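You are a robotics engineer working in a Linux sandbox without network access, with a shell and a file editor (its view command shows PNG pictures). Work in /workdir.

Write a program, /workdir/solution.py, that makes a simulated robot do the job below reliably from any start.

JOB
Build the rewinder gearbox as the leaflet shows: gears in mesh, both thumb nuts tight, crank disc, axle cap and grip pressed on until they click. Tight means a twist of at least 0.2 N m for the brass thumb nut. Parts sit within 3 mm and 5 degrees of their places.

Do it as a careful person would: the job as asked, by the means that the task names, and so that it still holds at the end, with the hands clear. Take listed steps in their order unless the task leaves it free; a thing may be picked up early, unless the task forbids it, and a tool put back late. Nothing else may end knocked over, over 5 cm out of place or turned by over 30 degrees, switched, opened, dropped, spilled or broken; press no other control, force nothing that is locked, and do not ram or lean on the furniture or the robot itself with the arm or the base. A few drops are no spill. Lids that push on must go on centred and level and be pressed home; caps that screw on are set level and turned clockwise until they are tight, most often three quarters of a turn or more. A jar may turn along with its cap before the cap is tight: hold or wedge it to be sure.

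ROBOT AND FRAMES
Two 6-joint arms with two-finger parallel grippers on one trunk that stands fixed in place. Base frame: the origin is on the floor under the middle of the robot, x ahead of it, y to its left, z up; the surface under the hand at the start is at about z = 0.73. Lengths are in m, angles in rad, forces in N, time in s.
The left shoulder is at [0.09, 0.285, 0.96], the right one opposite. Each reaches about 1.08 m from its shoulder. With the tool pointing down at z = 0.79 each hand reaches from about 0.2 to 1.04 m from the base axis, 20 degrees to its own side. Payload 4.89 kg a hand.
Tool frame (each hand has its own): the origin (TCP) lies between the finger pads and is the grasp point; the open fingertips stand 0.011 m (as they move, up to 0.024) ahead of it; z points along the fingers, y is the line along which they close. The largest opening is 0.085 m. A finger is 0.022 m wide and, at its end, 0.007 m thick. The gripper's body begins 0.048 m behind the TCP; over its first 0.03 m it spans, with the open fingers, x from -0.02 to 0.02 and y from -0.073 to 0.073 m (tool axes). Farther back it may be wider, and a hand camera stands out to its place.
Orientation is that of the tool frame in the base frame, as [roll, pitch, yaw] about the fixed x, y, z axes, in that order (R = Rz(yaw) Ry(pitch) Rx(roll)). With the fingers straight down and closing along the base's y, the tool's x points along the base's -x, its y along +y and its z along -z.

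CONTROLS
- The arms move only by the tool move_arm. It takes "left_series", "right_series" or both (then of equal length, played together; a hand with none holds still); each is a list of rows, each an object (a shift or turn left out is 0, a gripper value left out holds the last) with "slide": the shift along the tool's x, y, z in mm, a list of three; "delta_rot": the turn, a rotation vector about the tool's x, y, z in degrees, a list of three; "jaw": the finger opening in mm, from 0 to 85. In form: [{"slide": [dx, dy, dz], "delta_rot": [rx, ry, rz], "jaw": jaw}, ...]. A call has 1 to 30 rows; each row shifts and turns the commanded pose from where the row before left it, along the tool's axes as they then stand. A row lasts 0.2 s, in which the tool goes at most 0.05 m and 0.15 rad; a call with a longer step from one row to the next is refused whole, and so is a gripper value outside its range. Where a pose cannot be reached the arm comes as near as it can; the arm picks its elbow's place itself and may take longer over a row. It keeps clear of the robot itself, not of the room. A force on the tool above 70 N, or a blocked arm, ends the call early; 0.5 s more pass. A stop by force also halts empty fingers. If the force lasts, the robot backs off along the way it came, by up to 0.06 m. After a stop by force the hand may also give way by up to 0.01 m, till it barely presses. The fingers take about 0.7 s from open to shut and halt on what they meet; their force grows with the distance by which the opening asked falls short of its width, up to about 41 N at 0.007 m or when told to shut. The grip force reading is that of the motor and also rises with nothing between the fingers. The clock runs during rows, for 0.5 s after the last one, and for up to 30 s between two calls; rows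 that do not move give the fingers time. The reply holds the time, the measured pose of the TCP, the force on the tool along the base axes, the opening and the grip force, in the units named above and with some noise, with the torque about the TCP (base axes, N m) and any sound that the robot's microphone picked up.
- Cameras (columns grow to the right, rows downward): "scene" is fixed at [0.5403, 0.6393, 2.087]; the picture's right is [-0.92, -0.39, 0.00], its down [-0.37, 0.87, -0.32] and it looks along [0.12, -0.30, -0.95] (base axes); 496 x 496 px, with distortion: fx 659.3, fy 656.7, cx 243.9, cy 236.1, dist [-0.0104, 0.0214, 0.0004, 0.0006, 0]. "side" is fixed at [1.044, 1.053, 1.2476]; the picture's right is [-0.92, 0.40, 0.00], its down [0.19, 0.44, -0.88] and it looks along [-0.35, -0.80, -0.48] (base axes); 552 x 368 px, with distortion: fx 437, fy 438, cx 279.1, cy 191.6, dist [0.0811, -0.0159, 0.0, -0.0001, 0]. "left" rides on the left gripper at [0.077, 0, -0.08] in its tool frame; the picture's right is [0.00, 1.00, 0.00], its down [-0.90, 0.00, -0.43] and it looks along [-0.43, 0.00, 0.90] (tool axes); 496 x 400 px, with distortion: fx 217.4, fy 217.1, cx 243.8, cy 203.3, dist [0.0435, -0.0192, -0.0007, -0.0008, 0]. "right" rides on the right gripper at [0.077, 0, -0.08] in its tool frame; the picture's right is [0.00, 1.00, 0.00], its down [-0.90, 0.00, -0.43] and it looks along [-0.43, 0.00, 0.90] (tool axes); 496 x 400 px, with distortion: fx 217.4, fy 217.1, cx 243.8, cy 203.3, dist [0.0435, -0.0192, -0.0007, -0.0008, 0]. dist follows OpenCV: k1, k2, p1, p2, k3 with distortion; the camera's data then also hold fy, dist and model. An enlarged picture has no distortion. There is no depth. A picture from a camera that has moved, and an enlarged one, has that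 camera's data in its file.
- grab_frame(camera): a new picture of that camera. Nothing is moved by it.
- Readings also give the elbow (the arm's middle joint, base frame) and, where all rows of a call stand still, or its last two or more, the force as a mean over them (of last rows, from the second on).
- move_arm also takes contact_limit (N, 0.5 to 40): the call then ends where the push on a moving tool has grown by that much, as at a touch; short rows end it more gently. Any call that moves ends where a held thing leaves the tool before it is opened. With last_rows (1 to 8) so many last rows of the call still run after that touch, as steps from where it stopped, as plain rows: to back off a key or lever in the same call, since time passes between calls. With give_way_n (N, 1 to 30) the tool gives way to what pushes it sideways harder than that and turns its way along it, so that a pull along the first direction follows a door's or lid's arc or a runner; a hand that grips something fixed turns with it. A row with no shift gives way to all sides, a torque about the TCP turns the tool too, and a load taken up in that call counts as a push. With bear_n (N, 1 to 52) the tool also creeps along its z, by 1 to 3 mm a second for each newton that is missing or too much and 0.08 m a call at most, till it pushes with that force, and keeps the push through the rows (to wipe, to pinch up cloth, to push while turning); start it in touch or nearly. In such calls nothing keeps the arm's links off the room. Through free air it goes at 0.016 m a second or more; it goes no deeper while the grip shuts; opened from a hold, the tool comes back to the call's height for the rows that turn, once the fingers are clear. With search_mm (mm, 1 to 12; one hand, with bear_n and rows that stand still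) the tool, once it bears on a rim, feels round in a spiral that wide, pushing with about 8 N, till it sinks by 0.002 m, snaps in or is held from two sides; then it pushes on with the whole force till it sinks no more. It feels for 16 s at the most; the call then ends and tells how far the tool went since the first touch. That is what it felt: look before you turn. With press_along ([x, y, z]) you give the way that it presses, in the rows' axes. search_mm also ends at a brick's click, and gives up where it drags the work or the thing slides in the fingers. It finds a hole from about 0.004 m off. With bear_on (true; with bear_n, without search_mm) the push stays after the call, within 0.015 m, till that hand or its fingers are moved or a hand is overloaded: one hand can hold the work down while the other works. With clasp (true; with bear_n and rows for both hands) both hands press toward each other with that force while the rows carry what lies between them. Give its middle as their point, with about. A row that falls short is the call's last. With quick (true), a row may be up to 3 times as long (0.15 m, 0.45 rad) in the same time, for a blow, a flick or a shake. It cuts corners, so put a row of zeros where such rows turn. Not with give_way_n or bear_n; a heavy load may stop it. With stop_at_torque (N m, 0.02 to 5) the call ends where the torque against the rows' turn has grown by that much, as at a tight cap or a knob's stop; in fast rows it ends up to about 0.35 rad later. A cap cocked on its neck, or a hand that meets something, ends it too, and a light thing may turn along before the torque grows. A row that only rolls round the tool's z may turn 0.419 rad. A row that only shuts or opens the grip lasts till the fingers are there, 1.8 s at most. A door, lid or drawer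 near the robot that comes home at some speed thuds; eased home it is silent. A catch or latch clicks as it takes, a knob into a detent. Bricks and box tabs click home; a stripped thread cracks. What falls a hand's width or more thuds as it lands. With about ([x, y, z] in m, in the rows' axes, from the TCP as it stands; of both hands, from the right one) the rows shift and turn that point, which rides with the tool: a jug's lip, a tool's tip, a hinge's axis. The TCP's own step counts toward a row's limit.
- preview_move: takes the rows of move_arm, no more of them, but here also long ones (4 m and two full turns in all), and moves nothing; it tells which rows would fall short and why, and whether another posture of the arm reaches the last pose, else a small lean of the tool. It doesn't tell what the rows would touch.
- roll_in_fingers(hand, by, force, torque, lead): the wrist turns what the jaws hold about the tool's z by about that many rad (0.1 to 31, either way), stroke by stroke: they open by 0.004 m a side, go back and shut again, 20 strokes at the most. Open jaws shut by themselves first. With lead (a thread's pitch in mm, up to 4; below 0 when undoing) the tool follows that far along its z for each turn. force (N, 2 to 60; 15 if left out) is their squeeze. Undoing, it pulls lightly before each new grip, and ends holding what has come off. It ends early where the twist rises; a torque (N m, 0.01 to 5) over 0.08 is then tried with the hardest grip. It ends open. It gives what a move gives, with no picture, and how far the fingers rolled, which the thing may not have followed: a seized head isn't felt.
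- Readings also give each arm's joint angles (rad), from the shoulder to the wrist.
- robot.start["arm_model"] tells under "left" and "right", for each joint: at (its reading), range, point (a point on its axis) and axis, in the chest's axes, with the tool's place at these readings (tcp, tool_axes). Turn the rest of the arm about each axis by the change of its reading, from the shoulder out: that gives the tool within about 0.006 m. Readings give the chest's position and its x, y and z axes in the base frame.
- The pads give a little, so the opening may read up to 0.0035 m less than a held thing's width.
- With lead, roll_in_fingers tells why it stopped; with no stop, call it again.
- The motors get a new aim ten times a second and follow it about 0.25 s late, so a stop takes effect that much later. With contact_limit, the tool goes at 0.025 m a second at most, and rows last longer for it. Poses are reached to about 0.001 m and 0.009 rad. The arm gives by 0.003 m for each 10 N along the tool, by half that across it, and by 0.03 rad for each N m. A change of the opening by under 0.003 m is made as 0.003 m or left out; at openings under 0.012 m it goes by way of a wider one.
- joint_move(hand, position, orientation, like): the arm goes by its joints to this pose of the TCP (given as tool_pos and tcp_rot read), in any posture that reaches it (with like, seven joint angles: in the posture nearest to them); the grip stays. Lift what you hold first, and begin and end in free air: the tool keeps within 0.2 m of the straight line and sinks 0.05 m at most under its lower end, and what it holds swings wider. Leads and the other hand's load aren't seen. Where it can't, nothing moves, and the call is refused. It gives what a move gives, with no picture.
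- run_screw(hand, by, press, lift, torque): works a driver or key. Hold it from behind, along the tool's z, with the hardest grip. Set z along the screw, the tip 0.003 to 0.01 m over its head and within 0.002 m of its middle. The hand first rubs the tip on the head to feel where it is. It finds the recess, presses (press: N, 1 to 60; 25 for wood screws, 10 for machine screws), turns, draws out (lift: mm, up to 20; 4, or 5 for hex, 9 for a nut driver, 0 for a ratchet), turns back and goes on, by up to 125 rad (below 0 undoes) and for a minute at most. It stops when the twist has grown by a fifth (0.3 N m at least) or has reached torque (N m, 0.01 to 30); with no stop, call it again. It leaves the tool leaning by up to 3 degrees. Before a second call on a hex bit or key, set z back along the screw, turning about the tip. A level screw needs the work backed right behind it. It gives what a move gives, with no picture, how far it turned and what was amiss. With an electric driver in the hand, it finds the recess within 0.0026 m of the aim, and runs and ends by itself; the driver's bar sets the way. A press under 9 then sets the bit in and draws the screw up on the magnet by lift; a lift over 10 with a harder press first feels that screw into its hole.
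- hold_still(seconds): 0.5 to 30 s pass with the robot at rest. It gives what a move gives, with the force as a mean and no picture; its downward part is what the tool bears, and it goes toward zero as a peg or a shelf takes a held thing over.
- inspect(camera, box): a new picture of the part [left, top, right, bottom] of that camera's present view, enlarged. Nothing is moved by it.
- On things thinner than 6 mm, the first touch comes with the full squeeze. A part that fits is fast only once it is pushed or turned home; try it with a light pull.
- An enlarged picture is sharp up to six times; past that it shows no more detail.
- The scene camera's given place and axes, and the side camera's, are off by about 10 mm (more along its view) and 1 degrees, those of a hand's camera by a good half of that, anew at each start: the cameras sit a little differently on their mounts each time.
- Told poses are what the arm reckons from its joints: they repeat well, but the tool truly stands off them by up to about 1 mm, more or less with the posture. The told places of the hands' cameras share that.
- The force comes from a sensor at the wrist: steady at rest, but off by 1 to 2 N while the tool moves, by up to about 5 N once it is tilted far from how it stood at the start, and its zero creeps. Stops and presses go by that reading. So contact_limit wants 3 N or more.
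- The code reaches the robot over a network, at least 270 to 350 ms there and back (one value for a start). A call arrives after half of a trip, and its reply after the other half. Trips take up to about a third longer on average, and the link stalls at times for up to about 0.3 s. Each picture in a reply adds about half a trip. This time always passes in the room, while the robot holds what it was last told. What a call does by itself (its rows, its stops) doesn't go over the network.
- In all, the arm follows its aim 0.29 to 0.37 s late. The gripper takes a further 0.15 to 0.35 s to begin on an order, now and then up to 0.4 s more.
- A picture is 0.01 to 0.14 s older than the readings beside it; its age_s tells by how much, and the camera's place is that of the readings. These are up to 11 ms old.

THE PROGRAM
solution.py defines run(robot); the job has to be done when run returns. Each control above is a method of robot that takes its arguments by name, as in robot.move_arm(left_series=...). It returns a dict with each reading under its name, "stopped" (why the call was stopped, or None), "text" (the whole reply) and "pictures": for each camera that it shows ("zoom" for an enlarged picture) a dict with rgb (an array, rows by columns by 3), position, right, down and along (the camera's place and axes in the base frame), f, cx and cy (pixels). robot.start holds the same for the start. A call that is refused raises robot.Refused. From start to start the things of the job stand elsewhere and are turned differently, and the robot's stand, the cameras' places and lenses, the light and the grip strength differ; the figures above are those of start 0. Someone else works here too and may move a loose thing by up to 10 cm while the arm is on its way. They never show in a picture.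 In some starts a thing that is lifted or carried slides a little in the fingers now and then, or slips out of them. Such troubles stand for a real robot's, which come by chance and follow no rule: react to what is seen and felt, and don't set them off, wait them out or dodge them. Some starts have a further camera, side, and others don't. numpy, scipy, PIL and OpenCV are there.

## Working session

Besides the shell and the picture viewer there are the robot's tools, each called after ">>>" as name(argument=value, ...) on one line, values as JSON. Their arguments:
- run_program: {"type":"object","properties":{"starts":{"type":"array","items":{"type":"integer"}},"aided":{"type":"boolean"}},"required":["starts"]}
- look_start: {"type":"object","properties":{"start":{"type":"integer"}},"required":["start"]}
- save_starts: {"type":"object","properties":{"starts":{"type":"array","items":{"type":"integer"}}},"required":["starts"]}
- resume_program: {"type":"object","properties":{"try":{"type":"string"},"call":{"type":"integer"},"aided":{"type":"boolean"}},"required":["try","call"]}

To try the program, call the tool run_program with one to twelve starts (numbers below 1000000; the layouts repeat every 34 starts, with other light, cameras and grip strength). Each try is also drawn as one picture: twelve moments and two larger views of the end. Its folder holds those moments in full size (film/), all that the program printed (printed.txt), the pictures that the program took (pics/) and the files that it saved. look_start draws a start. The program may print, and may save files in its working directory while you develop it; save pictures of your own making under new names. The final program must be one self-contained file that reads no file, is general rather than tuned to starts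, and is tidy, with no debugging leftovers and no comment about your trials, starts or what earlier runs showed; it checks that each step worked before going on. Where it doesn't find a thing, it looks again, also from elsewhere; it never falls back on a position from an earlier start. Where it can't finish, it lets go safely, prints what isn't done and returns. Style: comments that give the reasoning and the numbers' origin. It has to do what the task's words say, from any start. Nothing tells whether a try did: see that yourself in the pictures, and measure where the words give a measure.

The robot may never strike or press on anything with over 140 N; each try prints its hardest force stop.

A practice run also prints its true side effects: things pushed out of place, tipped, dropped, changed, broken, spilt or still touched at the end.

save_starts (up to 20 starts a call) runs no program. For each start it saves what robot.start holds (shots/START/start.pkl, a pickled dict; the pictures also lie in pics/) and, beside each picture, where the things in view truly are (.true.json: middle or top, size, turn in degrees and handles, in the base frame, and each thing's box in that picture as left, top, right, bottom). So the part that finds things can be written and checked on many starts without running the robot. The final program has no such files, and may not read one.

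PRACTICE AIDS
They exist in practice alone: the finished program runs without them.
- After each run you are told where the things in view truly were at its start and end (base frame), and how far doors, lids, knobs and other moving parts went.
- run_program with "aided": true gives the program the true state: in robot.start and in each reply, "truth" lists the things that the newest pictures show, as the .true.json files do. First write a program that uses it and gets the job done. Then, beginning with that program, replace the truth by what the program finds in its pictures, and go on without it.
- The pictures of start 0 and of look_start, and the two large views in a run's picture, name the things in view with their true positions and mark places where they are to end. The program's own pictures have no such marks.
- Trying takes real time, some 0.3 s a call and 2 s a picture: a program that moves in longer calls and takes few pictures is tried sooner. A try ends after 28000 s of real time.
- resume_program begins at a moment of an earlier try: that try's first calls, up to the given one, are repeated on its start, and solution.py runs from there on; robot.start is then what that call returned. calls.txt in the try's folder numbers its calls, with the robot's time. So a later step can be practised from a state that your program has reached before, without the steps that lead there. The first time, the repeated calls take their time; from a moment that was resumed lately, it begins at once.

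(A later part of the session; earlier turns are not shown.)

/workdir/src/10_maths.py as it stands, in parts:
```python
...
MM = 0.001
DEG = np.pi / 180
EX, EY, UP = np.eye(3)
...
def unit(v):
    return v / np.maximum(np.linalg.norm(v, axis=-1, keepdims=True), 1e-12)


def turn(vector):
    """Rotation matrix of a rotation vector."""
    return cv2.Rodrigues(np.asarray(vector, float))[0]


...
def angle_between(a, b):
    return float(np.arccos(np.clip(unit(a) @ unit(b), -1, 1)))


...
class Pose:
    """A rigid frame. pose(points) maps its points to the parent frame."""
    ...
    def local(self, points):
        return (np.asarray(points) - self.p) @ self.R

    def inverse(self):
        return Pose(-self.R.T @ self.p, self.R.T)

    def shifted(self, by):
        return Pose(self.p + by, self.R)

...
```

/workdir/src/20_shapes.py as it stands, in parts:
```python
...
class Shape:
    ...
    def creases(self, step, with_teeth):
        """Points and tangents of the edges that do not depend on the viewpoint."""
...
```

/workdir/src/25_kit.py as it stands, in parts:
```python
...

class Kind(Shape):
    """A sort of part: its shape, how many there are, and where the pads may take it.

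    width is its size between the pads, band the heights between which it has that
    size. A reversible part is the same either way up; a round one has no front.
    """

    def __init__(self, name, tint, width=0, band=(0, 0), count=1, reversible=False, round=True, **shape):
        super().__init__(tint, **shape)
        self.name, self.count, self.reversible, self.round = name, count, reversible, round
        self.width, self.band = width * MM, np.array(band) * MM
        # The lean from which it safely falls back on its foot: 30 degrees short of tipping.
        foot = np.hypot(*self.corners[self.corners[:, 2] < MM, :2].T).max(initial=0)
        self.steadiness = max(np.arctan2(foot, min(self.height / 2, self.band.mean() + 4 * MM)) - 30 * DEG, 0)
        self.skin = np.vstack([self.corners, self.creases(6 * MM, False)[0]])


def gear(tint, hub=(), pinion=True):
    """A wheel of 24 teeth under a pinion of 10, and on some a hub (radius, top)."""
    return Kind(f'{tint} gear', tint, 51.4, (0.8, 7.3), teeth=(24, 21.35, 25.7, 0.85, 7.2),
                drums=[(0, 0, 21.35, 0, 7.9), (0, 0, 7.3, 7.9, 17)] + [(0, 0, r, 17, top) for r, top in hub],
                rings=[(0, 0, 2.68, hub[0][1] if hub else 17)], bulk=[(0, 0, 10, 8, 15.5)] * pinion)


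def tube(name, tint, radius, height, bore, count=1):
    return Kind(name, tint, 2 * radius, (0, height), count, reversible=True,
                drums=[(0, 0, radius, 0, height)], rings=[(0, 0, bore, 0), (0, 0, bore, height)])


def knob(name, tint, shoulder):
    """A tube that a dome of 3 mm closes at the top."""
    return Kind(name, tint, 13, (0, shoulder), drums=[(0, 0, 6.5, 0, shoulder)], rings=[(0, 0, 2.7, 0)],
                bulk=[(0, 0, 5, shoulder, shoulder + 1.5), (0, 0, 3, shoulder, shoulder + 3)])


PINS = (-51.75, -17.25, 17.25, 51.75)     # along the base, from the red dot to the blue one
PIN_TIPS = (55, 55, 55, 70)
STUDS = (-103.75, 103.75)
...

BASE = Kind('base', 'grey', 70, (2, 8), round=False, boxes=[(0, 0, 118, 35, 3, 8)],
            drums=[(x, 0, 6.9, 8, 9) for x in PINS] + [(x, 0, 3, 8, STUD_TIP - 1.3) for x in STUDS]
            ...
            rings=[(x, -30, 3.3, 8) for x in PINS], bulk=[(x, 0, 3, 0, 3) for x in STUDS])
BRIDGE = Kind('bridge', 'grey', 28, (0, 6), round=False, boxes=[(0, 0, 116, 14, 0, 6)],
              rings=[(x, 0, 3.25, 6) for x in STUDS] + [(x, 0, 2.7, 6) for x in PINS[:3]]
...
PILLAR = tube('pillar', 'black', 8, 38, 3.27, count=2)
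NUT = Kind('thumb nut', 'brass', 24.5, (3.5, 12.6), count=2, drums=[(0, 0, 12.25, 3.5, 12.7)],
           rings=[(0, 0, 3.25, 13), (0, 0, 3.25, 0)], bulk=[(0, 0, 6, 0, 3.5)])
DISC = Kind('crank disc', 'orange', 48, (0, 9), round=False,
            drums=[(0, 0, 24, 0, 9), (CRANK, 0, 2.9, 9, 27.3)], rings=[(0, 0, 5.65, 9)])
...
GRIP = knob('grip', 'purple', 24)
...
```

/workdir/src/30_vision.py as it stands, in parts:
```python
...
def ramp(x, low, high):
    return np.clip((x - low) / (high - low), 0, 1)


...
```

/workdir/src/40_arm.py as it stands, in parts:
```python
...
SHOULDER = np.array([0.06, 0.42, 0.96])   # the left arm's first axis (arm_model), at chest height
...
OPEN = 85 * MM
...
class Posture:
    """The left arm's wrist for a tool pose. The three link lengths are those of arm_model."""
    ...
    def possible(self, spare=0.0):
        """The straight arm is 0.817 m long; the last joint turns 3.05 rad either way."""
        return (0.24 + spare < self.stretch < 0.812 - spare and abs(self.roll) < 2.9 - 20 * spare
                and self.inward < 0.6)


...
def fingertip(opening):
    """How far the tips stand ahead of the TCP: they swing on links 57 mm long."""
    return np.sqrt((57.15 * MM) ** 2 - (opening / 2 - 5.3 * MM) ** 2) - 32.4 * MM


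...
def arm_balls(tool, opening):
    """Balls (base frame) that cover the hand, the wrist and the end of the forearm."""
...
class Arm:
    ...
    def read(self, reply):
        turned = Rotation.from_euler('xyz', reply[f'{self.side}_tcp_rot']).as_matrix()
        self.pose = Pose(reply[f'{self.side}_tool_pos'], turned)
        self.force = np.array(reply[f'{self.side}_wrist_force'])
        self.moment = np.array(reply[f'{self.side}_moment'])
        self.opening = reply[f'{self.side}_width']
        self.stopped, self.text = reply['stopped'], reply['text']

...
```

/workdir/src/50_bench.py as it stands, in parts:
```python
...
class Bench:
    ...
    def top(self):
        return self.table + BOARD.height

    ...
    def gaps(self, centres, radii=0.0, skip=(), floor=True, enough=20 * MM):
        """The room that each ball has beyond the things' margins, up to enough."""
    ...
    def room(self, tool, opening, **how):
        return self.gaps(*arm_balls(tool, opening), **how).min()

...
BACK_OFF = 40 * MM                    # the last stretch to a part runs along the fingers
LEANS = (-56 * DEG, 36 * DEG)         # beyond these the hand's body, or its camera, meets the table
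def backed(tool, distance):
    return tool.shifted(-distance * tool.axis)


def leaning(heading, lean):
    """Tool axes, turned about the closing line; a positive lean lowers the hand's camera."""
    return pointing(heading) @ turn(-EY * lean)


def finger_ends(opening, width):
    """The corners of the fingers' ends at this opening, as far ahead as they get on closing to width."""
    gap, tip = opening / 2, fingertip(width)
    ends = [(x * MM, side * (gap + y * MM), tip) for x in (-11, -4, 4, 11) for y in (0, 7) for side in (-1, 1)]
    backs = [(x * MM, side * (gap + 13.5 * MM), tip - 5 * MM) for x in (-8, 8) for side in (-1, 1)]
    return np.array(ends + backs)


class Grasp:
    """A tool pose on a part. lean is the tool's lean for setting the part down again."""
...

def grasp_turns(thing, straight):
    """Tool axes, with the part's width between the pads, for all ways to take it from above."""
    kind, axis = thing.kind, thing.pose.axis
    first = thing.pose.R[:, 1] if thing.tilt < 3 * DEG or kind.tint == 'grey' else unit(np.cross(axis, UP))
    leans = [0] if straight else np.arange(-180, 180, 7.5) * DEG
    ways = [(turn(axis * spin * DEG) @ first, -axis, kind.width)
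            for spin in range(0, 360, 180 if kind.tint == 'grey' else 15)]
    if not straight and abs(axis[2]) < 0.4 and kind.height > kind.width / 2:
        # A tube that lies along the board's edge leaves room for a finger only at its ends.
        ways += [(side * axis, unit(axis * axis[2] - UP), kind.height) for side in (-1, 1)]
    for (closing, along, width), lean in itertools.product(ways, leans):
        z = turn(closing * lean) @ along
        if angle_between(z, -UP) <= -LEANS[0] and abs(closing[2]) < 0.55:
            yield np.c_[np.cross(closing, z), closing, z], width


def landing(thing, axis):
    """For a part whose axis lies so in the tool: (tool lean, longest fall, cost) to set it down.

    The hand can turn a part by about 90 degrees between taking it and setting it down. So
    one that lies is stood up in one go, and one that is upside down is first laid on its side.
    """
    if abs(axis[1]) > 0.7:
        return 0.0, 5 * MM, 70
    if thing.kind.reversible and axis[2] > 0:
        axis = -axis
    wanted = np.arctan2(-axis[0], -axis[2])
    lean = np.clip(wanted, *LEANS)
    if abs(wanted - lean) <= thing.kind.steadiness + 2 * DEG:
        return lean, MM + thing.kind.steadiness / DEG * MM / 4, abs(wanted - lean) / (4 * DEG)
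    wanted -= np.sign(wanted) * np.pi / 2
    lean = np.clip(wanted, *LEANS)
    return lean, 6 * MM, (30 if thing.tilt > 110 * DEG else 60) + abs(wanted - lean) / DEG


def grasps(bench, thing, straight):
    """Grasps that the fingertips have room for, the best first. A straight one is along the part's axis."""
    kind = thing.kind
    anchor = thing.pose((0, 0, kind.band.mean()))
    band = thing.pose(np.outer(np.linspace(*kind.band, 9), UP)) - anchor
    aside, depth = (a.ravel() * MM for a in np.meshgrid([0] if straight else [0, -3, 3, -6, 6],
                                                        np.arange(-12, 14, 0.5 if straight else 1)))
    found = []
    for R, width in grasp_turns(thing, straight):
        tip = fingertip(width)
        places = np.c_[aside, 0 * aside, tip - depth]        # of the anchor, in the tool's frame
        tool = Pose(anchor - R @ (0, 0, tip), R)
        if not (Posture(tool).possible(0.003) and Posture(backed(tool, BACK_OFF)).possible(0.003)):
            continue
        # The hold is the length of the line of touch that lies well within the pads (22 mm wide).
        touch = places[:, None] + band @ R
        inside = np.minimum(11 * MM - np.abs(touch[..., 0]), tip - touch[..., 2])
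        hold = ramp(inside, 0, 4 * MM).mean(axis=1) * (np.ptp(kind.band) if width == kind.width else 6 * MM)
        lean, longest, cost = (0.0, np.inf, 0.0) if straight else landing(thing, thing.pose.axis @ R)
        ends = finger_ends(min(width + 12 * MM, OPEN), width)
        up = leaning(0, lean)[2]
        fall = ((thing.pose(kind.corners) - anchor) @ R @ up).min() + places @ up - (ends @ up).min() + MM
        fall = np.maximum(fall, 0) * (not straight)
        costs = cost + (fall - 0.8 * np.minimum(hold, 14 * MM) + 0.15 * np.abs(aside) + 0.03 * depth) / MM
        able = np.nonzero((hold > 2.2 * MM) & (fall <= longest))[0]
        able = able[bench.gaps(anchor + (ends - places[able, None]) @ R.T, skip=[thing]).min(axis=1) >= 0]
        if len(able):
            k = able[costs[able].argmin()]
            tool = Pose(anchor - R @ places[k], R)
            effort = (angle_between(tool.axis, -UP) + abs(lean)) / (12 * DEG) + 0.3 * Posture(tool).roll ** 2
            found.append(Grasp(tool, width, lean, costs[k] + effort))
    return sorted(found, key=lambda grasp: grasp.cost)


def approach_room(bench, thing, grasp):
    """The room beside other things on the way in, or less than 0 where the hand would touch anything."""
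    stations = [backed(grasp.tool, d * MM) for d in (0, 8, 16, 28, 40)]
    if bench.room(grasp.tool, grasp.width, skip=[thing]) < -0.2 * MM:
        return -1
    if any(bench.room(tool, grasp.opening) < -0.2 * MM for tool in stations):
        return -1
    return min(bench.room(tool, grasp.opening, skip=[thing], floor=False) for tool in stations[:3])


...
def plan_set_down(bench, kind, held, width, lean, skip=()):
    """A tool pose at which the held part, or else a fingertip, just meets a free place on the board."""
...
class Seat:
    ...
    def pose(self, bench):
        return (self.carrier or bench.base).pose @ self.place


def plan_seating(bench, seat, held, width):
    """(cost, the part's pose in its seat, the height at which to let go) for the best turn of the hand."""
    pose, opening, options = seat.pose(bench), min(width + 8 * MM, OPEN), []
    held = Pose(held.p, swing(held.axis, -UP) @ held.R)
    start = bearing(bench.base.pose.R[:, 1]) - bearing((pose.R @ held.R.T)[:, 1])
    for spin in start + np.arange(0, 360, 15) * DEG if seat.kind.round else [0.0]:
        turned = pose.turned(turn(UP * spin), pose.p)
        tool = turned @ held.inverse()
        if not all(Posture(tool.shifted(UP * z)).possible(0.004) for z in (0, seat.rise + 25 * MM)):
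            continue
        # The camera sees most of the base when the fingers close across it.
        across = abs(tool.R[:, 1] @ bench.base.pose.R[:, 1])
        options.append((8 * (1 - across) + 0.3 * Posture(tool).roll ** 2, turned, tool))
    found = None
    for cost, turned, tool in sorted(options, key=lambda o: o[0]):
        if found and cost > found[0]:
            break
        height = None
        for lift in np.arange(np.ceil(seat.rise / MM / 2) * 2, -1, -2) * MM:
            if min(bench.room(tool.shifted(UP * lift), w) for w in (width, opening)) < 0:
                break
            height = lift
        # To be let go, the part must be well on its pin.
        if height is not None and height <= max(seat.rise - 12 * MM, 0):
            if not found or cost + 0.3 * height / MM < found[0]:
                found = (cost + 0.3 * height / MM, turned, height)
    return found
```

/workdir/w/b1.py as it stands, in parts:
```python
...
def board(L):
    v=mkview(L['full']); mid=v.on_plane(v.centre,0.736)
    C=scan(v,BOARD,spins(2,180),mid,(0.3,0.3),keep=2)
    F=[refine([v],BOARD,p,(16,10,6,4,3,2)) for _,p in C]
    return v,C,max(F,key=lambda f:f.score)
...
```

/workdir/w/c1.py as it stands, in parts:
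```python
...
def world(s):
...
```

```bash
cd /workdir && cat x/e2.py w/b1.py w/b2.py w/b3.py w/c1.py w/common.py w/mk.py w/viz.py w/mont.py; cat x/e1.py
```

```text
import pickle
def run(robot):
    L=Arm(robot,'left'); R=Arm(robot,'right'); log={}
    def go(a,p):
        n=int(np.linalg.norm(p-a.aim.p)/0.04)+2; a.play([Pose(q,a.aim.R) for q in np.linspace(a.aim.p,p,n)[1:]])
    go(R,np.array([0.33,-0.25,1.2])); L.go(Pose((0.25,0.75,1.05),pointing(0.7)))
    d=robot.inspect(camera='scene',box=[0,0,496,496]); log['full']=d['pictures']['zoom']; log['truth']=robot.start['truth']
    log['tiles']=[robot.inspect(camera='scene',box=[x,y,x+130,y+130])['pictures']['zoom'] for x in(0,122,244,366) for y in(0,122,244,366)]
    T=[t for t in robot.start['truth'] if t['name']=='gearbox base'][0]; B=np.array(T['centre']); B[2]=0.76
    az=Posture(Pose(B,DOWNWARD)).azimuth; out=level(bearing(B-SHOULDER)+np.pi/2); log['base']=[]
    L.go(Pose((0.6,0.45,1.0),pointing(0)))
    for yaw,lean,h in ((0,0,.18),(0,-.4,.14),(-1.3,0,.13),(-2.6,0,.13),(-2.6,-.4,.13),(-1.3,.3,.15),(0,.3,.15),(1.3,0,.13),(2.6,0,.13),(2.6,-.4,.13)):
        for k in range(20):
            Rk=turn(-out*0.05*k)@pointing(az+yaw)@turn(-EY*lean); P=Pose(B-Rk@[0,0,h],Rk)
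            if Posture(P).possible(0.005): break
        else: continue
        L.go(P)
        u=(P@HAND_CAMERA).local(B); c=np.array([243.8,203.3])+217.4*u[:2]/u[2]; r=217.4*0.125/u[2]
        z=robot.inspect(camera='left',box=[float(max(0,c[0]-r)),float(max(0,c[1]-r*.8)),float(min(496,c[0]+r)),float(min(400,c[1]+r*.8))])['pictures']['zoom']
        log['base'].append(z)
    pickle.dump(log,open('log.pkl','wb'))
from common import *
exec(load_src(40)); exec(open('w/viz.py').read())
S=[1,2,4,9,16,19,22,23,24,27,28,30]
def spins(step,end=360): return [turn(UP*a*DEG) for a in np.arange(0,end,step)]
def held(shift=(0,0,0),tilt=(0,0,0)): return np.diag(np.r_[shift,np.array(tilt)*0.1**2]).astype(float)
FLAT=held((0,0,1e4),(1e4,1e4,0))
def board(L):
    v=mkview(L['full']); mid=v.on_plane(v.centre,0.736)
    C=scan(v,BOARD,spins(2,180),mid,(0.3,0.3),keep=2)
    F=[refine([v],BOARD,p,(16,10,6,4,3,2)) for _,p in C]
    return v,C,max(F,key=lambda f:f.score)
if __name__=='__main__':
  ims=[]
  for s in S:
    L=pickle.load(open(f'runs/008_start{s}/log.pkl','rb')); t0=time.time()
    v,C,f=board(L)
    print(s,[round(c[0]) for c in C],f.pose.p*1000,turn_vector(f.pose.R)/DEG,'%.2f %.2f %.1fs'%(f.share,f.colour,time.time()-t0))
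    ims.append(overlay(v,[(BOARD,f.pose),(LEAFLET,(f.pose@Pose(R=turn(UP*np.pi*(f.pose.R[0,1]<0))))@LEAFLET_FOOT)],1,0.006))
  mont(ims,4,1,'w/m.png')
from common import *
exec(load_src(40)); exec(open('w/viz.py').read())
S=[int(a) for a in sys.argv[1:]] or [1,2,4,9,16,19,22,23,24,27,28,30]
for s in S:
    L=pickle.load(open(f'runs/008_start{s}/log.pkl','rb')); t0=time.time()
    T=json.load(open(f'shots/{s}/pics/000_scene.true.json'))['things']
    whole=mkview(L['full']); tiles=[mkview(c) for c in L['tiles']]
    b=find_board(whole,tiles); tl=turn_vector(swing(UP,b.axis))/DEG
    lv=Pose((*b.p[:2],TABLE_HEIGHT),turn(UP*bearing(b.R[:,0]))); fix=lv@b.inverse()
    for v in tiles: v.camera=fix@v.told
    mos=from_above(tiles,lv((0,-0.05,0.012)),(0.52,0.3),0.6*MM,bearing(lv.R[:,0])); t1=time.time()
    F=find_long(mos,BASE,lv,0); G=find_long(mos,BRIDGE,lv,0.009); t2=time.time()
    base=F[0].pose
    print(s,'tilt',tl[:2],'z %.0f'%(b.p[2]*1000),'base',(base.p-T[0]['centre'])[:2]*1000,round(wrap(bearing(base.R[:,0])-T[0]['yaw']*DEG)/DEG,1),np.round([f.share for f in F],2),'bridge',round(bearing(G[0].pose.R[:,0])/DEG),np.round([f.share for f in G],2),'t %.1f %.1f'%(t1-t0,t2-t1))
    mount=Pose(); looks=[]; b0=base; sh=[]
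    for k,c in enumerate(L['base']):
        v=mkview(c); v.camera=v.told@mount
        tool=v.told@HAND_CAMERA.inverse(); v.screens=[(hand_shape(85),tool)]
        C=search([v],BASE,[turn(UP*a*DEG)@base.R for a in (-2,0,2)],base(BASE.middle),0.045 if k==0 else 0.02,floor=(base.p[2]-0.012,base.p[2]+0.012),keep=1)
        f=refine([v],BASE,C[0],(5,3,2,1.2,0.7,0.4,0.3),stiff((50,50,20),(1,1,9))); sh.append(f.share)
        looks.append((v,edge_matches(v,BASE,f.pose,0.4*MM,1.5*MM)))
        mount,base,rms=fit_mount(looks,mount,f.pose if k==0 else base)
    print('    shares',np.round(sh,2),'mount',mount.p*1000,turn_vector(mount.R)/DEG,'base',(base.p-[*T[0]['centre'][:2],0.742])*1000,turn_vector(swing(UP,base.axis))[:2]/DEG,'rms %.2f t %.1f'%(rms*1000,time.time()-t2))
    pickle.dump((fix.p,fix.R,lv.p,lv.R,b0.p,b0.R,base.p,base.R,mount.p,mount.R,G[0].pose.p,G[0].pose.R),open(f'w/cal{s}.pkl','wb'))
from common import *
exec(load_src(40)); exec(open('w/viz.py').read())
S=[int(a) for a in sys.argv[1:]] or [1,2,4,9,16,19,22,23,24,27,28,30]
IDX={RED:[1],YELLOW:[3],GREEN:[5],BLUE:[7],DISC:[13],NUT:[11,12],PILLAR:[8,9],GRIP:[15],CAP:[14],TALL:[6],MEDIUM:[4],SHORT:[2]}
P=[((x,y),(0.125,0.125)) for x in(-.375,-.125,.125,.375) for y in(-0.2,0.05)]
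for s in S:
    L=pickle.load(open(f'runs/008_start{s}/log.pkl','rb')); t0=time.time()
    T=json.load(open(f'shots/{s}/pics/000_scene.true.json'))['things']
    c=pickle.load(open(f'w/cal{s}.pkl','rb')); fix,lv,b0,base,mount,br=[Pose(*c[i:i+2]) for i in range(0,12,2)]
    fl=lambda p:Pose(p.p,turn(UP*bearing(p.R[:,0]))); corr=fl(base)@fl(b0).inverse(); board=corr@lv; br=corr@br
    tiles=[mkview(c) for c in L['tiles']]
    for v in tiles: v.camera=corr@fix@v.told
    mos=from_above(tiles,board((0,-0.05,0.012)),(0.54,0.32),0.6*MM,bearing(board.R[:,0]))
    taken=[(BASE,base),(BRIDGE,br)]; out=[]
    for k,ii in IDX.items():
        F=[f for f in sightings(mos,k,board,P) if all(kk.distance(pp.local(f[1](k.middle)))>0.003 for kk,pp in taken) and board.local(f[1].p)[1]<0.185]
        G=[]
        for f in F:
            if all(np.linalg.norm(f[1](k.middle)-g[1](k.middle))>0.012+k.extent*0.6 for g in G): G.append(f)
        G=G[:6 if k.tint=='white' else k.count+2]; o=''
        for sc,p in G:
            d=[np.linalg.norm((p(k.middle)-t['centre'])[:2])*1000 for t in T]; j=int(np.argmin(d))
            o+=' %d%s'%(sc,'*%.0f'%d[j] if j in ii and d[j]<25 else '~' if j in(2,4,6) and d[j]<20 else '')
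        out.append(k.name[:3]+o)
        if k.tint!='white': taken+=[(k,p) for _,p in G[:k.count]]
    print(s,'%.0fs'%(time.time()-t0),'|'.join(out))
from common import *
exec(load_src(50))
KI=[BASE,RED,SHORT,YELLOW,MEDIUM,GREEN,TALL,BLUE,PILLAR,PILLAR,BRIDGE,NUT,NUT,DISC,CAP,GRIP]
def world(s):
    T=json.load(open(f'shots/{s}/pics/000_scene.true.json'))['things']
    br=np.array(T[10]['centre']); Rb=turn(UP*-135*DEG); board=Pose(np.r_[br[:2],0.73]+Rb@[-0.01,0.095,0],Rb)
    th=[]
    for k,t in zip(KI,T):
        c=np.array(t['centre']); R=turn(UP*t['yaw']*DEG)
        if t['tilt']==90: R=R@turn(EY*np.pi/2)
        elif t['tilt']==180: R=R@turn(EY*np.pi)
        elif t['tilt']>2:
            l=board.local(c); e=np.abs(l[:2])-[.35,.15]; j=int(e.argmax()); d=board.R[:,j]*np.sign(l[j]); R=turn(np.cross(UP,d)*t['tilt']*DEG)
        p=Pose(c-R@k.middle,R)
        if t['tilt'] in(0,90,180) and k is not BRIDGE:
            lo=p(k.corners)[:,2].min(); p=p.shifted(UP*((0.742 if lo>0.736 else 0.73)-lo))
        th.append(Thing(k,p))
    b=Bench(board,th[0].pose); b.loose=th[1:]; b.rests=[Thing(RESTS,th[10].pose)]
    return b
SE=[Seat(RED,PINS[0],9,55),Seat(SHORT,PINS[1],9,55),Seat(YELLOW,PINS[1],18,55),Seat(MEDIUM,PINS[2],9,55),Seat(GREEN,PINS[2],27,55),Seat(TALL,PINS[3],9,70),Seat(BLUE,PINS[3],36,70),Seat(PILLAR,STUDS[0],8,62),Seat(PILLAR,STUDS[1],8,62),Seat(BRIDGE,0,46,70),Seat(NUT,STUDS[0],52,62),Seat(NUT,STUDS[1],52,62),Seat(DISC,PINS[3],54,70),Seat(CAP,PINS[3],63,70),Seat(GRIP,PINS[3]+17.5,63,82)]
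if __name__=='__main__':
  print({k.name:round(k.steadiness/DEG) for k in LOOSE_KINDS})
  for s in [int(a) for a in sys.argv[1:]] or range(34):
    b=world(s); out=[]; t0=time.time()
    for th,se in zip(list(b.loose),SE):
        k=th.kind; o=''
        for it in range(4):
            if k.reversible and th.pose.axis[2]<-0.1: th.pose=th.pose.turned(turn(th.pose.R[:,0]*np.pi),th.middle)
            res={}
            def on(g):
                res[g]=plan_seating(b,se,g.tool.inverse()@th.pose,g.width); return res[g] and res[g][0]
            g=plan_grasp(b,th,True,on,lambda:0) if th.tilt<3*DEG else None
            if g: o+='' if res[g][2]==0 else '^%d'%(res[g][2]/MM); break
            def on(g):
                res[g]=plan_set_down(b,k,g.tool.inverse()@th.pose,g.width,g.lean,[th]); return res[g] and 0
            g=plan_grasp(b,th,False,on,lambda:0)
            if not g: o+='FAIL'; break
            th.pose=res[g]@g.tool.inverse()@th.pose
            o+='(%d/%d>%d)'%(angle_between(g.tool.axis,-UP)/DEG,g.lean/DEG,th.tilt/DEG)
            if k.reversible and th.pose.axis[2]<-0.1: th.pose=th.pose.turned(turn(th.pose.R[:,0]*np.pi),th.middle)
            a=UP if th.tilt<50*DEG else unit(th.pose.axis*[1,1,0]); th.pose=th.pose.turned(swing(th.pose.axis,a),th.middle); th.pose=th.pose.shifted(UP*(0.742-th.pose(k.corners)[:,2].min()))
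        else: o+='LOOP'
        b.loose.remove(th); b.mounted.append(Thing(k,se.pose(b)))
        if o and (o[0]!='^' or s==0): out.append(k.name.split()[-(k in(DISC,CAP,NUT))]+o)
    print(s,'%.0fs'%(time.time()-t0),' '.join(out),flush=True)
import sys,pickle,glob,time,json,os
sys.path.insert(0,'/workdir/w')
from mont import mont
def load_src(upto=99):
    return ''.join(open(f).read() for f in sorted(glob.glob('/workdir/src/*.py')) if int(os.path.basename(f)[:2])<=upto)
import sys; sys.path.insert(0,'/workdir/w')
from common import load_src
s=load_src(int(sys.argv[1]))+''.join('\n\n'+open(f).read() for f in sys.argv[2:])
compile(s,'solution.py','exec'); open('/workdir/solution.py','w').write(s)
np.set_printoptions(precision=3,suppress=True,linewidth=200)
def mkview(c,x=np.zeros(6)):
    U,_,Vt=np.linalg.svd(np.c_[c['right'],c['down'],c['along']]); told=Pose(c['position'],U@Vt)
    return View(c['rgb'],told@Pose(x[3:6],turn(x[:3])),c['f'],(c['cx'],c['cy']),told)
def overlay(v,items,k=2,step=0.0008,crop=None):
    im=cv2.resize(v.rgb[...,::-1],None,fx=k,fy=k,interpolation=cv2.INTER_CUBIC); allp=[]
    for sh,pose in items:
        _,px,_,_=outline(v,sh,pose,step); allp.append(px)
        for u in px: 
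            x,y=np.round((u+0.5)*k-0.5).astype(int)
            if 0<=x<im.shape[1] and 0<=y<im.shape[0]: im[y:y+(2 if crop else 1),x:x+(2 if crop else 1)]=(255,255,0) if sh.tint not in('blue','green') else (0,255,255)
    if crop:
        sh,pose=items[0]; c=(v.project(pose(sh.middle))+0.5)*k; h=int((sh.extent*1.15+0.002)*v.f/np.linalg.norm(pose.p-v.camera.p)*k)
        im=cv2.resize(cv2.getRectSubPix(im,(2*h,2*h),tuple(map(float,c))),(crop,crop),interpolation=cv2.INTER_AREA)
    return im
import sys, cv2, numpy as np
def mont(files, cols, scale=1.0, out='/workdir/w/m.png', labels=None):
    ims=[cv2.imread(f) if isinstance(f,str) else f for f in files]
    ims=[cv2.resize(i,None,fx=scale,fy=scale,interpolation=cv2.INTER_AREA if scale<1 else cv2.INTER_CUBIC) if scale!=1 else i.copy() for i in ims]
    h=max(i.shape[0] for i in ims); w=max(i.shape[1] for i in ims)
    rows=(len(ims)+cols-1)//cols
    M=np.zeros((rows*h,cols*w,3),np.uint8)
    for k,i in enumerate(ims):
        if labels: 
            cv2.putText(i,str(labels[k]),(3,14),0,0.5,(0,0,0),3); cv2.putText(i,str(labels[k]),(3,14),0,0.5,(0,255,255),1)
        M[k//cols*h:k//cols*h+i.shape[0],k%cols*w:k%cols*w+i.shape[1]]=i
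    cv2.imwrite(out,M)
if __name__=='__main__':
    mont(sys.argv[4:],int(sys.argv[2]),float(sys.argv[3]),sys.argv[1],[f.split('/')[-1][:-4] for f in sys.argv[4:]])
def tip(w): return (11-43.4+np.sqrt(57.15**2-(w/2-5.3)**2))/1000
def say(tag,a,d,full=False):
    print(tag,'t%.0f'%d['clock'],'p',a.p*1000,'F',a.F,'M',a.M,'w %.1f g %.0f'%(a.w*1000,d[a.side+'_grasp_force']),'stop',d['stopped'])
    if full: print('   TEXT',[l for l in d['text'].split('\n') if not l.startswith(('left_','right_','chest','clock','truth'))])
def run(robot):
    a=Arm(robot); r=Arm(robot,'right')
    r.go([0.35,-0.45,1.05])
    T=robot.start['truth']; B=np.array(T[0]['centre']); B[2]=0.742
    ex=np.array([-1,-1,0])/2**.5
    X=(np.arange(4)-1.5)*0.0345
    R=down(np.pi/4)
    def pick(i,w,zoff,R=R):
        t=T[i]; P=np.array(t['centre']); P[2]=t['foot_top_z'][0]
        z=P[2]+zoff+tip(w)
        a.go([*a.cp[:2],0.9]); a.go([*P[:2],0.9],R,jaw=min(85,w+20)); a.go([*P[:2],z],still=1)
        d=a.jaw(max(0,w-8)); say('grasp %d'%i,a,d,i==1)
        a.go([*P[:2],0.9]); return zoff+tip(w)
    def put(x,top,seat,h,w,stop=0,R=R):
        P=B+ex*x; a.go([*P[:2],0.9],R); d=a.go([*P[:2],B[2]+top+h+0.004],still=2); say(' above',a,d)
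        d=a.go([*P[:2],B[2]+top+h-0.008],step=0.002,contact_limit=5); say(' enter',a,d,bool(d['stopped']))
        if d['stopped']:
            d=a.rows([{'slide':[0,0,0]}]*2,bear_n=6,search_mm=4); say(' search',a,d,True)
        if a.cp[2]>B[2]+seat+h+stop:
            d=a.go([*a.cp[:2],B[2]+seat+h+stop],step=0.004,contact_limit=6); say(' down',a,d,bool(d['stopped']))
        print('   left to go %.1f'%((a.p[2]-B[2]-seat-h)*1000))
        if d['stopped'] and a.p[2]-B[2]-seat-h>0.003+stop:
            R0=a.cR.copy()
            for k in (4,-8,8):
                d=a.rows([{'delta_rot':[0,0,k/2]}]*2+[{'slide':[0,0,0]}]*2,bear_n=4); say(' twist',a,d,True)
            print('   left to go %.1f'%((a.p[2]-B[2]-seat-h)*1000))
    def rel(w):
        d=a.jaw(w+8); say(' open',a,d,True); a.go([*a.cp[:2],0.88])
        z=zoom(robot,a,a.p*[1,1,0]+[0,0,0.78],0.06)
    for i,w,x,top,seat,zo,stop in ((1,51,X[0],.055,.009,.0015,0),(2,14,X[1],.055,.009,.002,.007),(3,51,X[1],.055,.018,.0015,0),(4,14,X[2],.055,.009,.006,.012),(5,51,X[2],.055,.027,.0015,0),(6,14,X[3],.07,.009,.015,.012),(7,51,X[3],.07,.036,.0015,0),(8,16,-.10375,.062,.008,.02,0),(9,16,.10375,.062,.008,.02,0)):
        h=pick(i,w,zo); put(x,top,seat,h,w,stop); rel(w)
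    Rb=down(np.radians(T[10]['yaw'])+np.pi)
    h=pick(10,28,-0.002,Rb); put(0,.07,.046,h,28); rel(28)
    for i,x in((11,-.10375),(12,.10375)):
        h=pick(i,24.5,.004); put(x,.062,.052,h,24.5)
        for k in range(3):
            d=robot.roll_in_fingers(hand='left',by=25,force=15,torque=0.3,lead=1.0); a.take(d); a.cp=a.p.copy(); a.cR=a.R.copy(); say(' roll',a,d,True)
            zoom(robot,a,a.p,0.04)
            if d['stopped']: break
        a.go([*a.cp[:2],0.88])
```

View /workdir/start0/pics/000_scene.png

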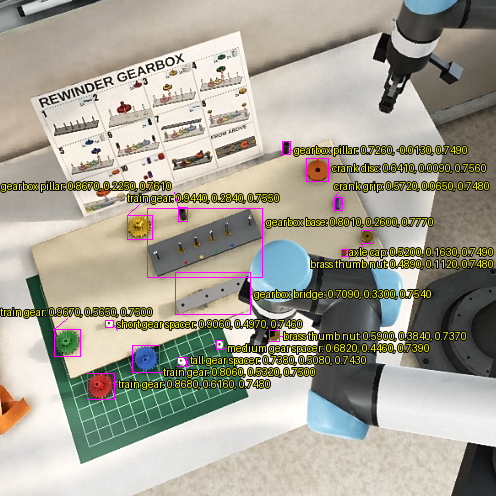

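```bash
cd /workdir && python3 - <<'E'
import re
p='src/25_kit.py'; s=open(p).read()
a=s.index('class Kind'); b=s.index('PINS = ')
s=s[:a]+'''class Kind(Shape):
    """A sort of part: its shape, how many there are, and where the pads may take it.

    holds: (size between the pads, and the heights between which it has that size).
    A reversible part is the same either way up; a round one has no front.
    """

    def __init__(self, name, tint, holds=(), count=1, reversible=False, round=True, **shape):
        super().__init__(tint, **shape)
        self.name, self.count, self.reversible, self.round = name, count, reversible, round
        self.holds = np.array(holds, float) * MM
        # The lean from which it safely falls back on its foot: 30 degrees short of tipping.
        foot = np.hypot(*self.corners[self.corners[:, 2] < MM, :2].T).max(initial=0)
        self.steadiness = max(np.arctan2(foot, self.height / 2) - 30 * DEG, 0)
        self.skin = np.vstack([self.corners, self.creases(6 * MM, False)[0]])


def gear(tint, hub=(), pinion=True):
    """A wheel of 24 teeth under a pinion of 10, and on some a hub (radius, top)."""
    holds = [(51.4, 0.8, 7.3)] + ([(2 * r, 17, top) for r, top in hub] or [(20.5, 8, 15.5)])
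    return Kind(f'{tint} gear', tint, holds, teeth=(24, 21.35, 25.7, 0.85, 7.2),
                drums=[(0, 0, 21.35, 0, 7.9), (0, 0, 7.3, 7.9, 17)] + [(0, 0, r, 17, top) for r, top in hub],
                rings=[(0, 0, 2.68, hub[0][1] if hub else 17)], bulk=[(0, 0, 10, 8, 15.5)] * pinion)


def tube(name, tint, radius, height, bore, count=1):
    return Kind(name, tint, [(2 * radius, 0, height)], count, reversible=True,
                drums=[(0, 0, radius, 0, height)], rings=[(0, 0, bore, 0), (0, 0, bore, height)])


def knob(name, tint, shoulder):
    """A tube that a dome of 3 mm closes at the top."""
    return Kind(name, tint, [(13, 0, shoulder)], drums=[(0, 0, 6.5, 0, shoulder)], rings=[(0, 0, 2.7, 0)],
                bulk=[(0, 0, 5, shoulder, shoulder + 1.5), (0, 0, 3, shoulder, shoulder + 3)])


'''+s[b:]
s=s.replace("'grey', 70, (2, 8),","'grey', [(70, 2, 8)],").replace("'grey', 28, (0, 6),","'grey', [(28, 0, 6)],").replace("'brass', 24.5, (3.5, 12.6),","'brass', [(24.5, 3.5, 12.6)],").replace("'orange', 48, (0, 9),","'orange', [(48, 0, 9)],")
open(p,'w').write(s)

p='src/50_bench.py'; s=open(p).read()
a=s.index('def grasp_turns'); b=s.index('def landing')
s=s[:a]+'''def grasp_turns(thing, straight):
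    """(tool axes, width between the pads, heights of the hold) for all ways to take a part from above."""
    kind, axis = thing.kind, thing.pose.axis
    first = thing.pose.R[:, 1] if thing.tilt < 3 * DEG or kind.tint == 'grey' else unit(np.cross(axis, UP))
    leans = [0] if straight else np.arange(-180, 180, 7.5) * DEG
    ways = [(turn(axis * spin * DEG) @ first, -axis, hold[0], hold[1:])
            for spin in range(0, 360, 180 if kind.tint == 'grey' else 15) for hold in kind.holds]
    if not straight and abs(axis[2]) < 0.4 and kind.height > kind.radius:
        # A tube that lies along the board's edge leaves room for a finger only at its ends.
        ways += [(side * axis, unit(axis * axis[2] - UP), kind.height, kind.height / 2 + np.array([-3, 3]) * MM)
                 for side in (-1, 1)]
    for (closing, along, width, band), lean in itertools.product(ways, leans):
        z = turn(closing * lean) @ along
        if z[2] <= -np.cos(LEANS[0]) and abs(closing[2]) < 0.55:
            yield np.c_[np.cross(closing, z), closing, z], width, band


'''+s[b:]
a=s.index('def grasps'); b=s.index('def approach_room')
s=s[:a]+'''def grasps(bench, thing, straight):
    """Grasps that the fingertips have room for, the best first. A straight one is along the part's axis."""
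    kind = thing.kind
    aside, depth = (a.ravel() * MM for a in np.meshgrid([0] if straight else [0, -3, 3, -6, 6],
                                                        np.arange(-12, 14, 0.5 if straight else 1)))
    around, found = bench.around(thing.middle, 0.08), []
    for R, width, band in grasp_turns(thing, straight):
        anchor, tip = thing.pose(UP * band.mean()), fingertip(width)
        places = np.c_[aside, 0 * aside, tip - depth]        # of the anchor, in the tool's frame
        tool = Pose(anchor - R @ (0, 0, tip), R)
        if not (Posture(tool).possible(0.003) and Posture(backed(tool, BACK_OFF)).possible(0.003)):
            continue
        # The hold is the length of the line of touch that lies well within the pads (22 mm wide).
        touch = places[:, None] + (thing.pose(np.outer(np.linspace(*band, 9), UP)) - anchor) @ R
        inside = np.minimum(11 * MM - np.abs(touch[..., 0]), tip - touch[..., 2])
        hold = ramp(inside, 0, 4 * MM).mean(axis=1) * np.ptp(band)
        lean, longest, cost = (0.0, np.inf, 0.0) if straight else landing(thing, thing.pose.axis @ R)
        ends = finger_ends(min(width + 12 * MM, OPEN), width)
        up = leaning(0, lean)[2]
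        fall = ((thing.pose(kind.corners) - anchor) @ R @ up).min() + places @ up - (ends @ up).min() + MM
        fall = np.maximum(fall, 0) * (not straight)
        costs = cost + (fall - 0.8 * np.minimum(hold, 14 * MM) + 0.15 * np.abs(aside) + 0.03 * depth) / MM
        able = np.nonzero((hold > 2.2 * MM) & (fall <= longest))[0]
        able = able[around.gaps(anchor + (ends - places[able, None]) @ R.T, enough=0.0).min(axis=1) >= 0]
        if len(able):
            k = able[costs[able].argmin()]
            tool = Pose(anchor - R @ places[k], R)
            effort = (angle_between(tool.axis, -UP) + abs(lean)) / (12 * DEG) + 0.3 * Posture(tool).roll ** 2
            found.append(Grasp(tool, width, lean, costs[k] + effort))
    return sorted(found, key=lambda grasp: grasp.cost)


'''+s[b:]
s=s.replace("around, found = bench.around(thing.middle, 0.08), []","found = []").replace("around.gaps","bench.gaps")
a=s.index('        height = None\n'); b=s.index('    return found\n',a)
s=s[:a]+'''        # Where the fingers have no room to go all the way, the part is let go once it is 12 mm on its pin.
        for lift in np.arange(0, max(seat.rise - 12 * MM, MM), 2 * MM):
            if found and cost + 0.3 * lift / MM >= found[0]:
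                break
            if all(bench.room(tool.shifted(UP * lift), w) >= 0 for w in (width, opening)):
                found = (cost + 0.3 * lift / MM, turned, lift)
'''+s[b:]
s=s.replace('''        if found and cost > found[0]:
            break
        # Where''','''        # Where''')
open(p,'w').write(s)
E
sed -i 's/res\[g\]=plan_seating(b,se,g.tool.inverse()@th.pose,g.width); return res\[g\] and res\[g\]\[0\]/h=g.tool.inverse()@th.pose; key=(round(h.p[2]*1e3),g.width) if k.round else g\n                if key not in res: res[key]=plan_seating(b,se,h,g.width)\n                res[g]=res[key]; return res[g] and res[g][0]/' w/c1.py
cat > w/c2.py <<'E'
import sys; sys.argv=sys.argv[:1]+sys.argv[1:]
from c1 import *
s,i=int(sys.argv[1]),int(sys.argv[2]); b=world(s); th=b.loose[i-1]
if len(sys.argv)>3: b.loose=b.loose[i-1:]
print(th.kind.name,th.middle,th.tilt/DEG,b.board.pose.local(th.middle),np.linalg.norm((th.middle-SHOULDER)[:2]))
G=grasps(b,th,False)
for g in G[:14]:
    t0=time.time(); r=approach_room(b,th,g); sd=plan_set_down(b,th.kind,g.tool.inverse()@th.pose,g.width,g.lean,[th]) if r>=0 else None
    c,ra=arm_balls(g.tool,g.opening); gp=b.gaps(c,ra); j=gp.argmin()
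    print('%.1f tilt %.0f lean %.0f w %.0f room %.1f'%(g.cost,angle_between(g.tool.axis,-UP)/DEG,g.lean/DEG,g.width*1e3,r*1e3),sd is not None,'%.1f'%(gp[j]*1e3),np.round(g.tool.local(c[j])*1e3),'%.1fs'%(time.time()-t0))
E
for s in 1 2 3; do python3 w/c2.py $s 15 x; done
```

```text
grip [ 0.805  -0.097   0.7485] 90.0 [0.19384776 0.07470563 0.0185    ] 0.9068153064433795
49.5 tilt 0 lean -0 w 13 room 20.0 True 1.7 [-11. -20.  24.] 0.0s
49.9 tilt 0 lean 0 w 13 room 20.0 True 1.7 [-11. -20.  24.] 0.0s
51.2 tilt 8 lean -8 w 13 room 20.0 True 0.7 [-11. -20.  24.] 0.0s
51.2 tilt 7 lean 7 w 13 room 20.0 True 0.7 [ 11. -20.  24.] 0.0s
51.5 tilt 7 lean -8 w 13 room 20.0 True 0.7 [-11. -20.  24.] 0.0s
51.6 tilt 8 lean 8 w 13 room 20.0 True 0.7 [ 11. -20.  24.] 0.0s
56.5 tilt 15 lean 15 w 13 room 20.0 True 0.6 [ 11. -20.  24.] 0.0s
56.8 tilt 15 lean -15 w 13 room 20.0 True 0.6 [-11. -20.  24.] 0.0s
59.6 tilt 23 lean 22 w 13 room 20.0 True 0.6 [ 11. -20.  24.] 0.0s
59.7 tilt 23 lean -23 w 13 room 20.0 True 0.6 [-11. -20.  24.] 0.0s
62.3 tilt 30 lean 30 w 13 room 20.0 True 0.4 [ 11. -20.  24.] 0.0s
62.4 tilt 30 lean -30 w 13 room 20.0 True 0.4 [-11. -20.  24.] 0.0s
63.4 tilt 38 lean -38 w 13 room 20.0 True 0.5 [-11. -20.  24.] 0.0s
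64.8 tilt 37 lean 36 w 13 room 20.0 True 0.5 [ 11. -20.  24.] 0.0s
grip [0.447  0.146  0.7485] 90.0 [ 0.32607673 -0.09994975  0.0185    ] 0.47417823653137015
48.9 tilt 0 lean 0 w 13 room 20.0 True 1.7 [  4. -16.  24.] 0.0s
50.6 tilt 7 lean -7 w 13 room 20.0 True 0.7 [-11. -20.  24.] 0.0s
50.6 tilt 8 lean 8 w 13 room 20.0 True 0.7 [ 11. -20.  24.] 0.0s
55.9 tilt 15 lean -15 w 13 room 20.0 True 0.6 [-11. -20.  24.] 0.0s
55.9 tilt 15 lean 15 w 13 room 20.0 True 0.6 [ 11. -20.  24.] 0.0s
58.9 tilt 22 lean -22 w 13 room 20.0 True 0.6 [-11. -20.  24.] 0.0s
58.9 tilt 22 lean 22 w 13 room 20.0 True 0.6 [ 11. -20.  24.] 0.0s
61.6 tilt 30 lean -30 w 13 room 20.0 True 0.4 [-11. -20.  24.] 0.0s
65.9 tilt 0 lean 0 w 27 room 20.0 True 2.5 [ -7. -27.  23.] 0.0s
66.3 tilt 0 lean 0 w 27 room 20.0 True 2.5 [-11. -27.  23.] 0.0s
66.9 tilt 8 lean 0 w 27 room 20.0 True 1.5 [-11. -27.  23.] 0.0s
67.0 tilt 8 lean 0 w 27 room 20.0 True 1.5 [ 11. -27.  23.] 0.0s
67.3 tilt 8 lean 0 w 27 room 20.0 True 1.5 [-11. -27.  23.] 0.0s
67.4 tilt 8 lean 0 w 27 room 20.0 True 1.5 [ 11. -27.  23.] 0.0s
grip [0.493  0.199  0.7485] 90.0 [ 0.30557063 -0.10489949  0.0185    ] 0.48613784053496595
48.9 tilt 0 lean 0 w 13 room 20.0 True 1.7 [-11. -20.  24.] 0.0s
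50.6 tilt 7 lean -7 w 13 room 20.0 True 0.7 [-11. -20.  24.] 0.0s
50.6 tilt 8 lean 8 w 13 room 20.0 True 0.7 [ 11. -20.  24.] 0.0s
55.9 tilt 15 lean -15 w 13 room 20.0 True 0.6 [-11. -20.  24.] 0.0s
55.9 tilt 15 lean 15 w 13 room 20.0 True 0.6 [ 11. -20.  24.] 0.0s
58.9 tilt 22 lean -22 w 13 room 20.0 True 0.6 [-11. -20.  24.] 0.0s
58.9 tilt 23 lean 23 w 13 room 20.0 True 0.6 [ 11. -20.  24.] 0.0s
61.6 tilt 30 lean -30 w 13 room 20.0 True 0.4 [-11. -20.  24.] 0.0s
66.0 tilt 0 lean 0 w 27 room 20.0 True 2.5 [-11. -27.  23.] 0.0s
66.1 tilt 0 lean 0 w 27 room 20.0 True 2.5 [-11. -27.  23.] 0.0s
67.1 tilt 8 lean 0 w 27 room 20.0 True 1.5 [-11. -27.  23.] 0.0s
67.1 tilt 8 lean 0 w 27 room 20.0 True 1.5 [-11. -27.  23.] 0.0s
67.2 tilt 8 lean 0 w 27 room 20.0 True 1.5 [ 11. -27.  23.] 0.0s
67.2 tilt 8 lean 0 w 27 room 20.0 True 1.5 [ 11. -27.  23.] 0.0s
```

```bash
cd /workdir && cat > w/c3.py <<'E'
from c1 import *
b=world(2); th=b.loose[14]; print(th.pose.axis, GRIP.steadiness/DEG)
for R,w,band in grasp_turns(th,False):
    l=landing(th,th.pose.axis@R)
    if l[2]<20:
        tool=Pose(th.middle-R@(0,0,0.024),R); P=Posture(tool)
        print(np.round(R[:,2],2),np.round(R[:,1],2),l[0]/DEG,l[1:],P.stretch,P.roll,P.inward)
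E
python3 w/c3.py
```

```text
[ 9.94521895e-01 -1.04528463e-01  6.12323400e-17] 0.0
[-0.79  0.08 -0.61] [-0.1  -0.99  0.  ] -37.500000000000014 (0.001, np.float64(0.0)) 0.5920566857892119 -3.0478493061420666 0.7840575299717621
[-0.7   0.07 -0.71] [-0.1  -0.99  0.  ] -45.0 (0.001, np.float64(0.0)) 0.5615352927630517 -3.0288400718189945 0.6982112107054187
[-0.61  0.06 -0.79] [-0.1  -0.99  0.  ] -52.5 (0.001, np.float64(0.0)) 0.5294919692686177 -3.0097518528343805 0.6004313213671063
[-0.77  0.24 -0.59] [-0.1  -0.96 -0.26] -37.500000000000014 (0.001, np.float64(0.0)) 0.6104381848070974 -2.804379544323991 0.8086929193446933
[-0.68  0.26 -0.68] [-0.1  -0.96 -0.26] -45.000000000000014 (0.001, np.float64(0.0)) 0.5835155855557117 -2.7929711402478166 0.7302617972047668
[-0.58  0.27 -0.77] [-0.1  -0.96 -0.26] -52.5 (0.001, np.float64(0.0)) 0.5549465345305267 -2.7830252761659096 0.640742135287555
[-0.67  0.43 -0.61] [-0.09 -0.86 -0.5 ] -45.00000000000001 (0.001, np.float64(0.0)) 0.6100420100314095 -2.5578906452670225 0.7799569343662495
[-0.56  0.46 -0.69] [-0.09 -0.86 -0.5 ] -52.5 (0.001, np.float64(0.0)) 0.5852891927933106 -2.5557898288334773 0.704147656324096
[-0.81 -0.07 -0.59] [ 0.1   0.96 -0.26] 36.0 (0.001, np.float64(0.3750000000000037)) 0.579095161585416 -0.15520821953687886 0.776254849766609
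[-0.79  0.08 -0.61] [ 0.1   0.99 -0.  ] 36.0 (0.001, np.float64(0.3750000000000069)) 0.5920566857892119 0.09374334744772589 0.7840575299717623
[-0.77  0.24 -0.59] [0.1  0.96 0.26] 36.0 (0.001, np.float64(0.3750000000000037)) 0.6104381848070974 0.33721310926580184 0.8086929193446933
[-0.74 -0.28 -0.61] [-0.09 -0.86  0.5 ] -45.0 (0.001, np.float64(0.0)) 0.5375965688297074 2.758656030564976 0.7047414926548801
[-0.65 -0.33 -0.69] [-0.09 -0.86  0.5 ] -52.5 (0.001, np.float64(0.0)) 0.5006222300819684 2.793050183818595 0.6138663329482948
[-0.81 -0.07 -0.59] [-0.1  -0.96  0.26] -37.5 (0.001, np.float64(0.0)) 0.579095161585416 2.9863844340529133 0.776254849766609
[-0.72 -0.11 -0.68] [-0.1  -0.96  0.26] -45.0 (0.001, np.float64(0.0)) 0.5457024120859839 3.0123780087641436 0.6899467568071722
[-0.63 -0.14 -0.77] [-0.1  -0.96  0.26] -52.5 (0.001, np.float64(0.0)) 0.5107413606842577 3.0402728977868376 0.5917453082627511
```

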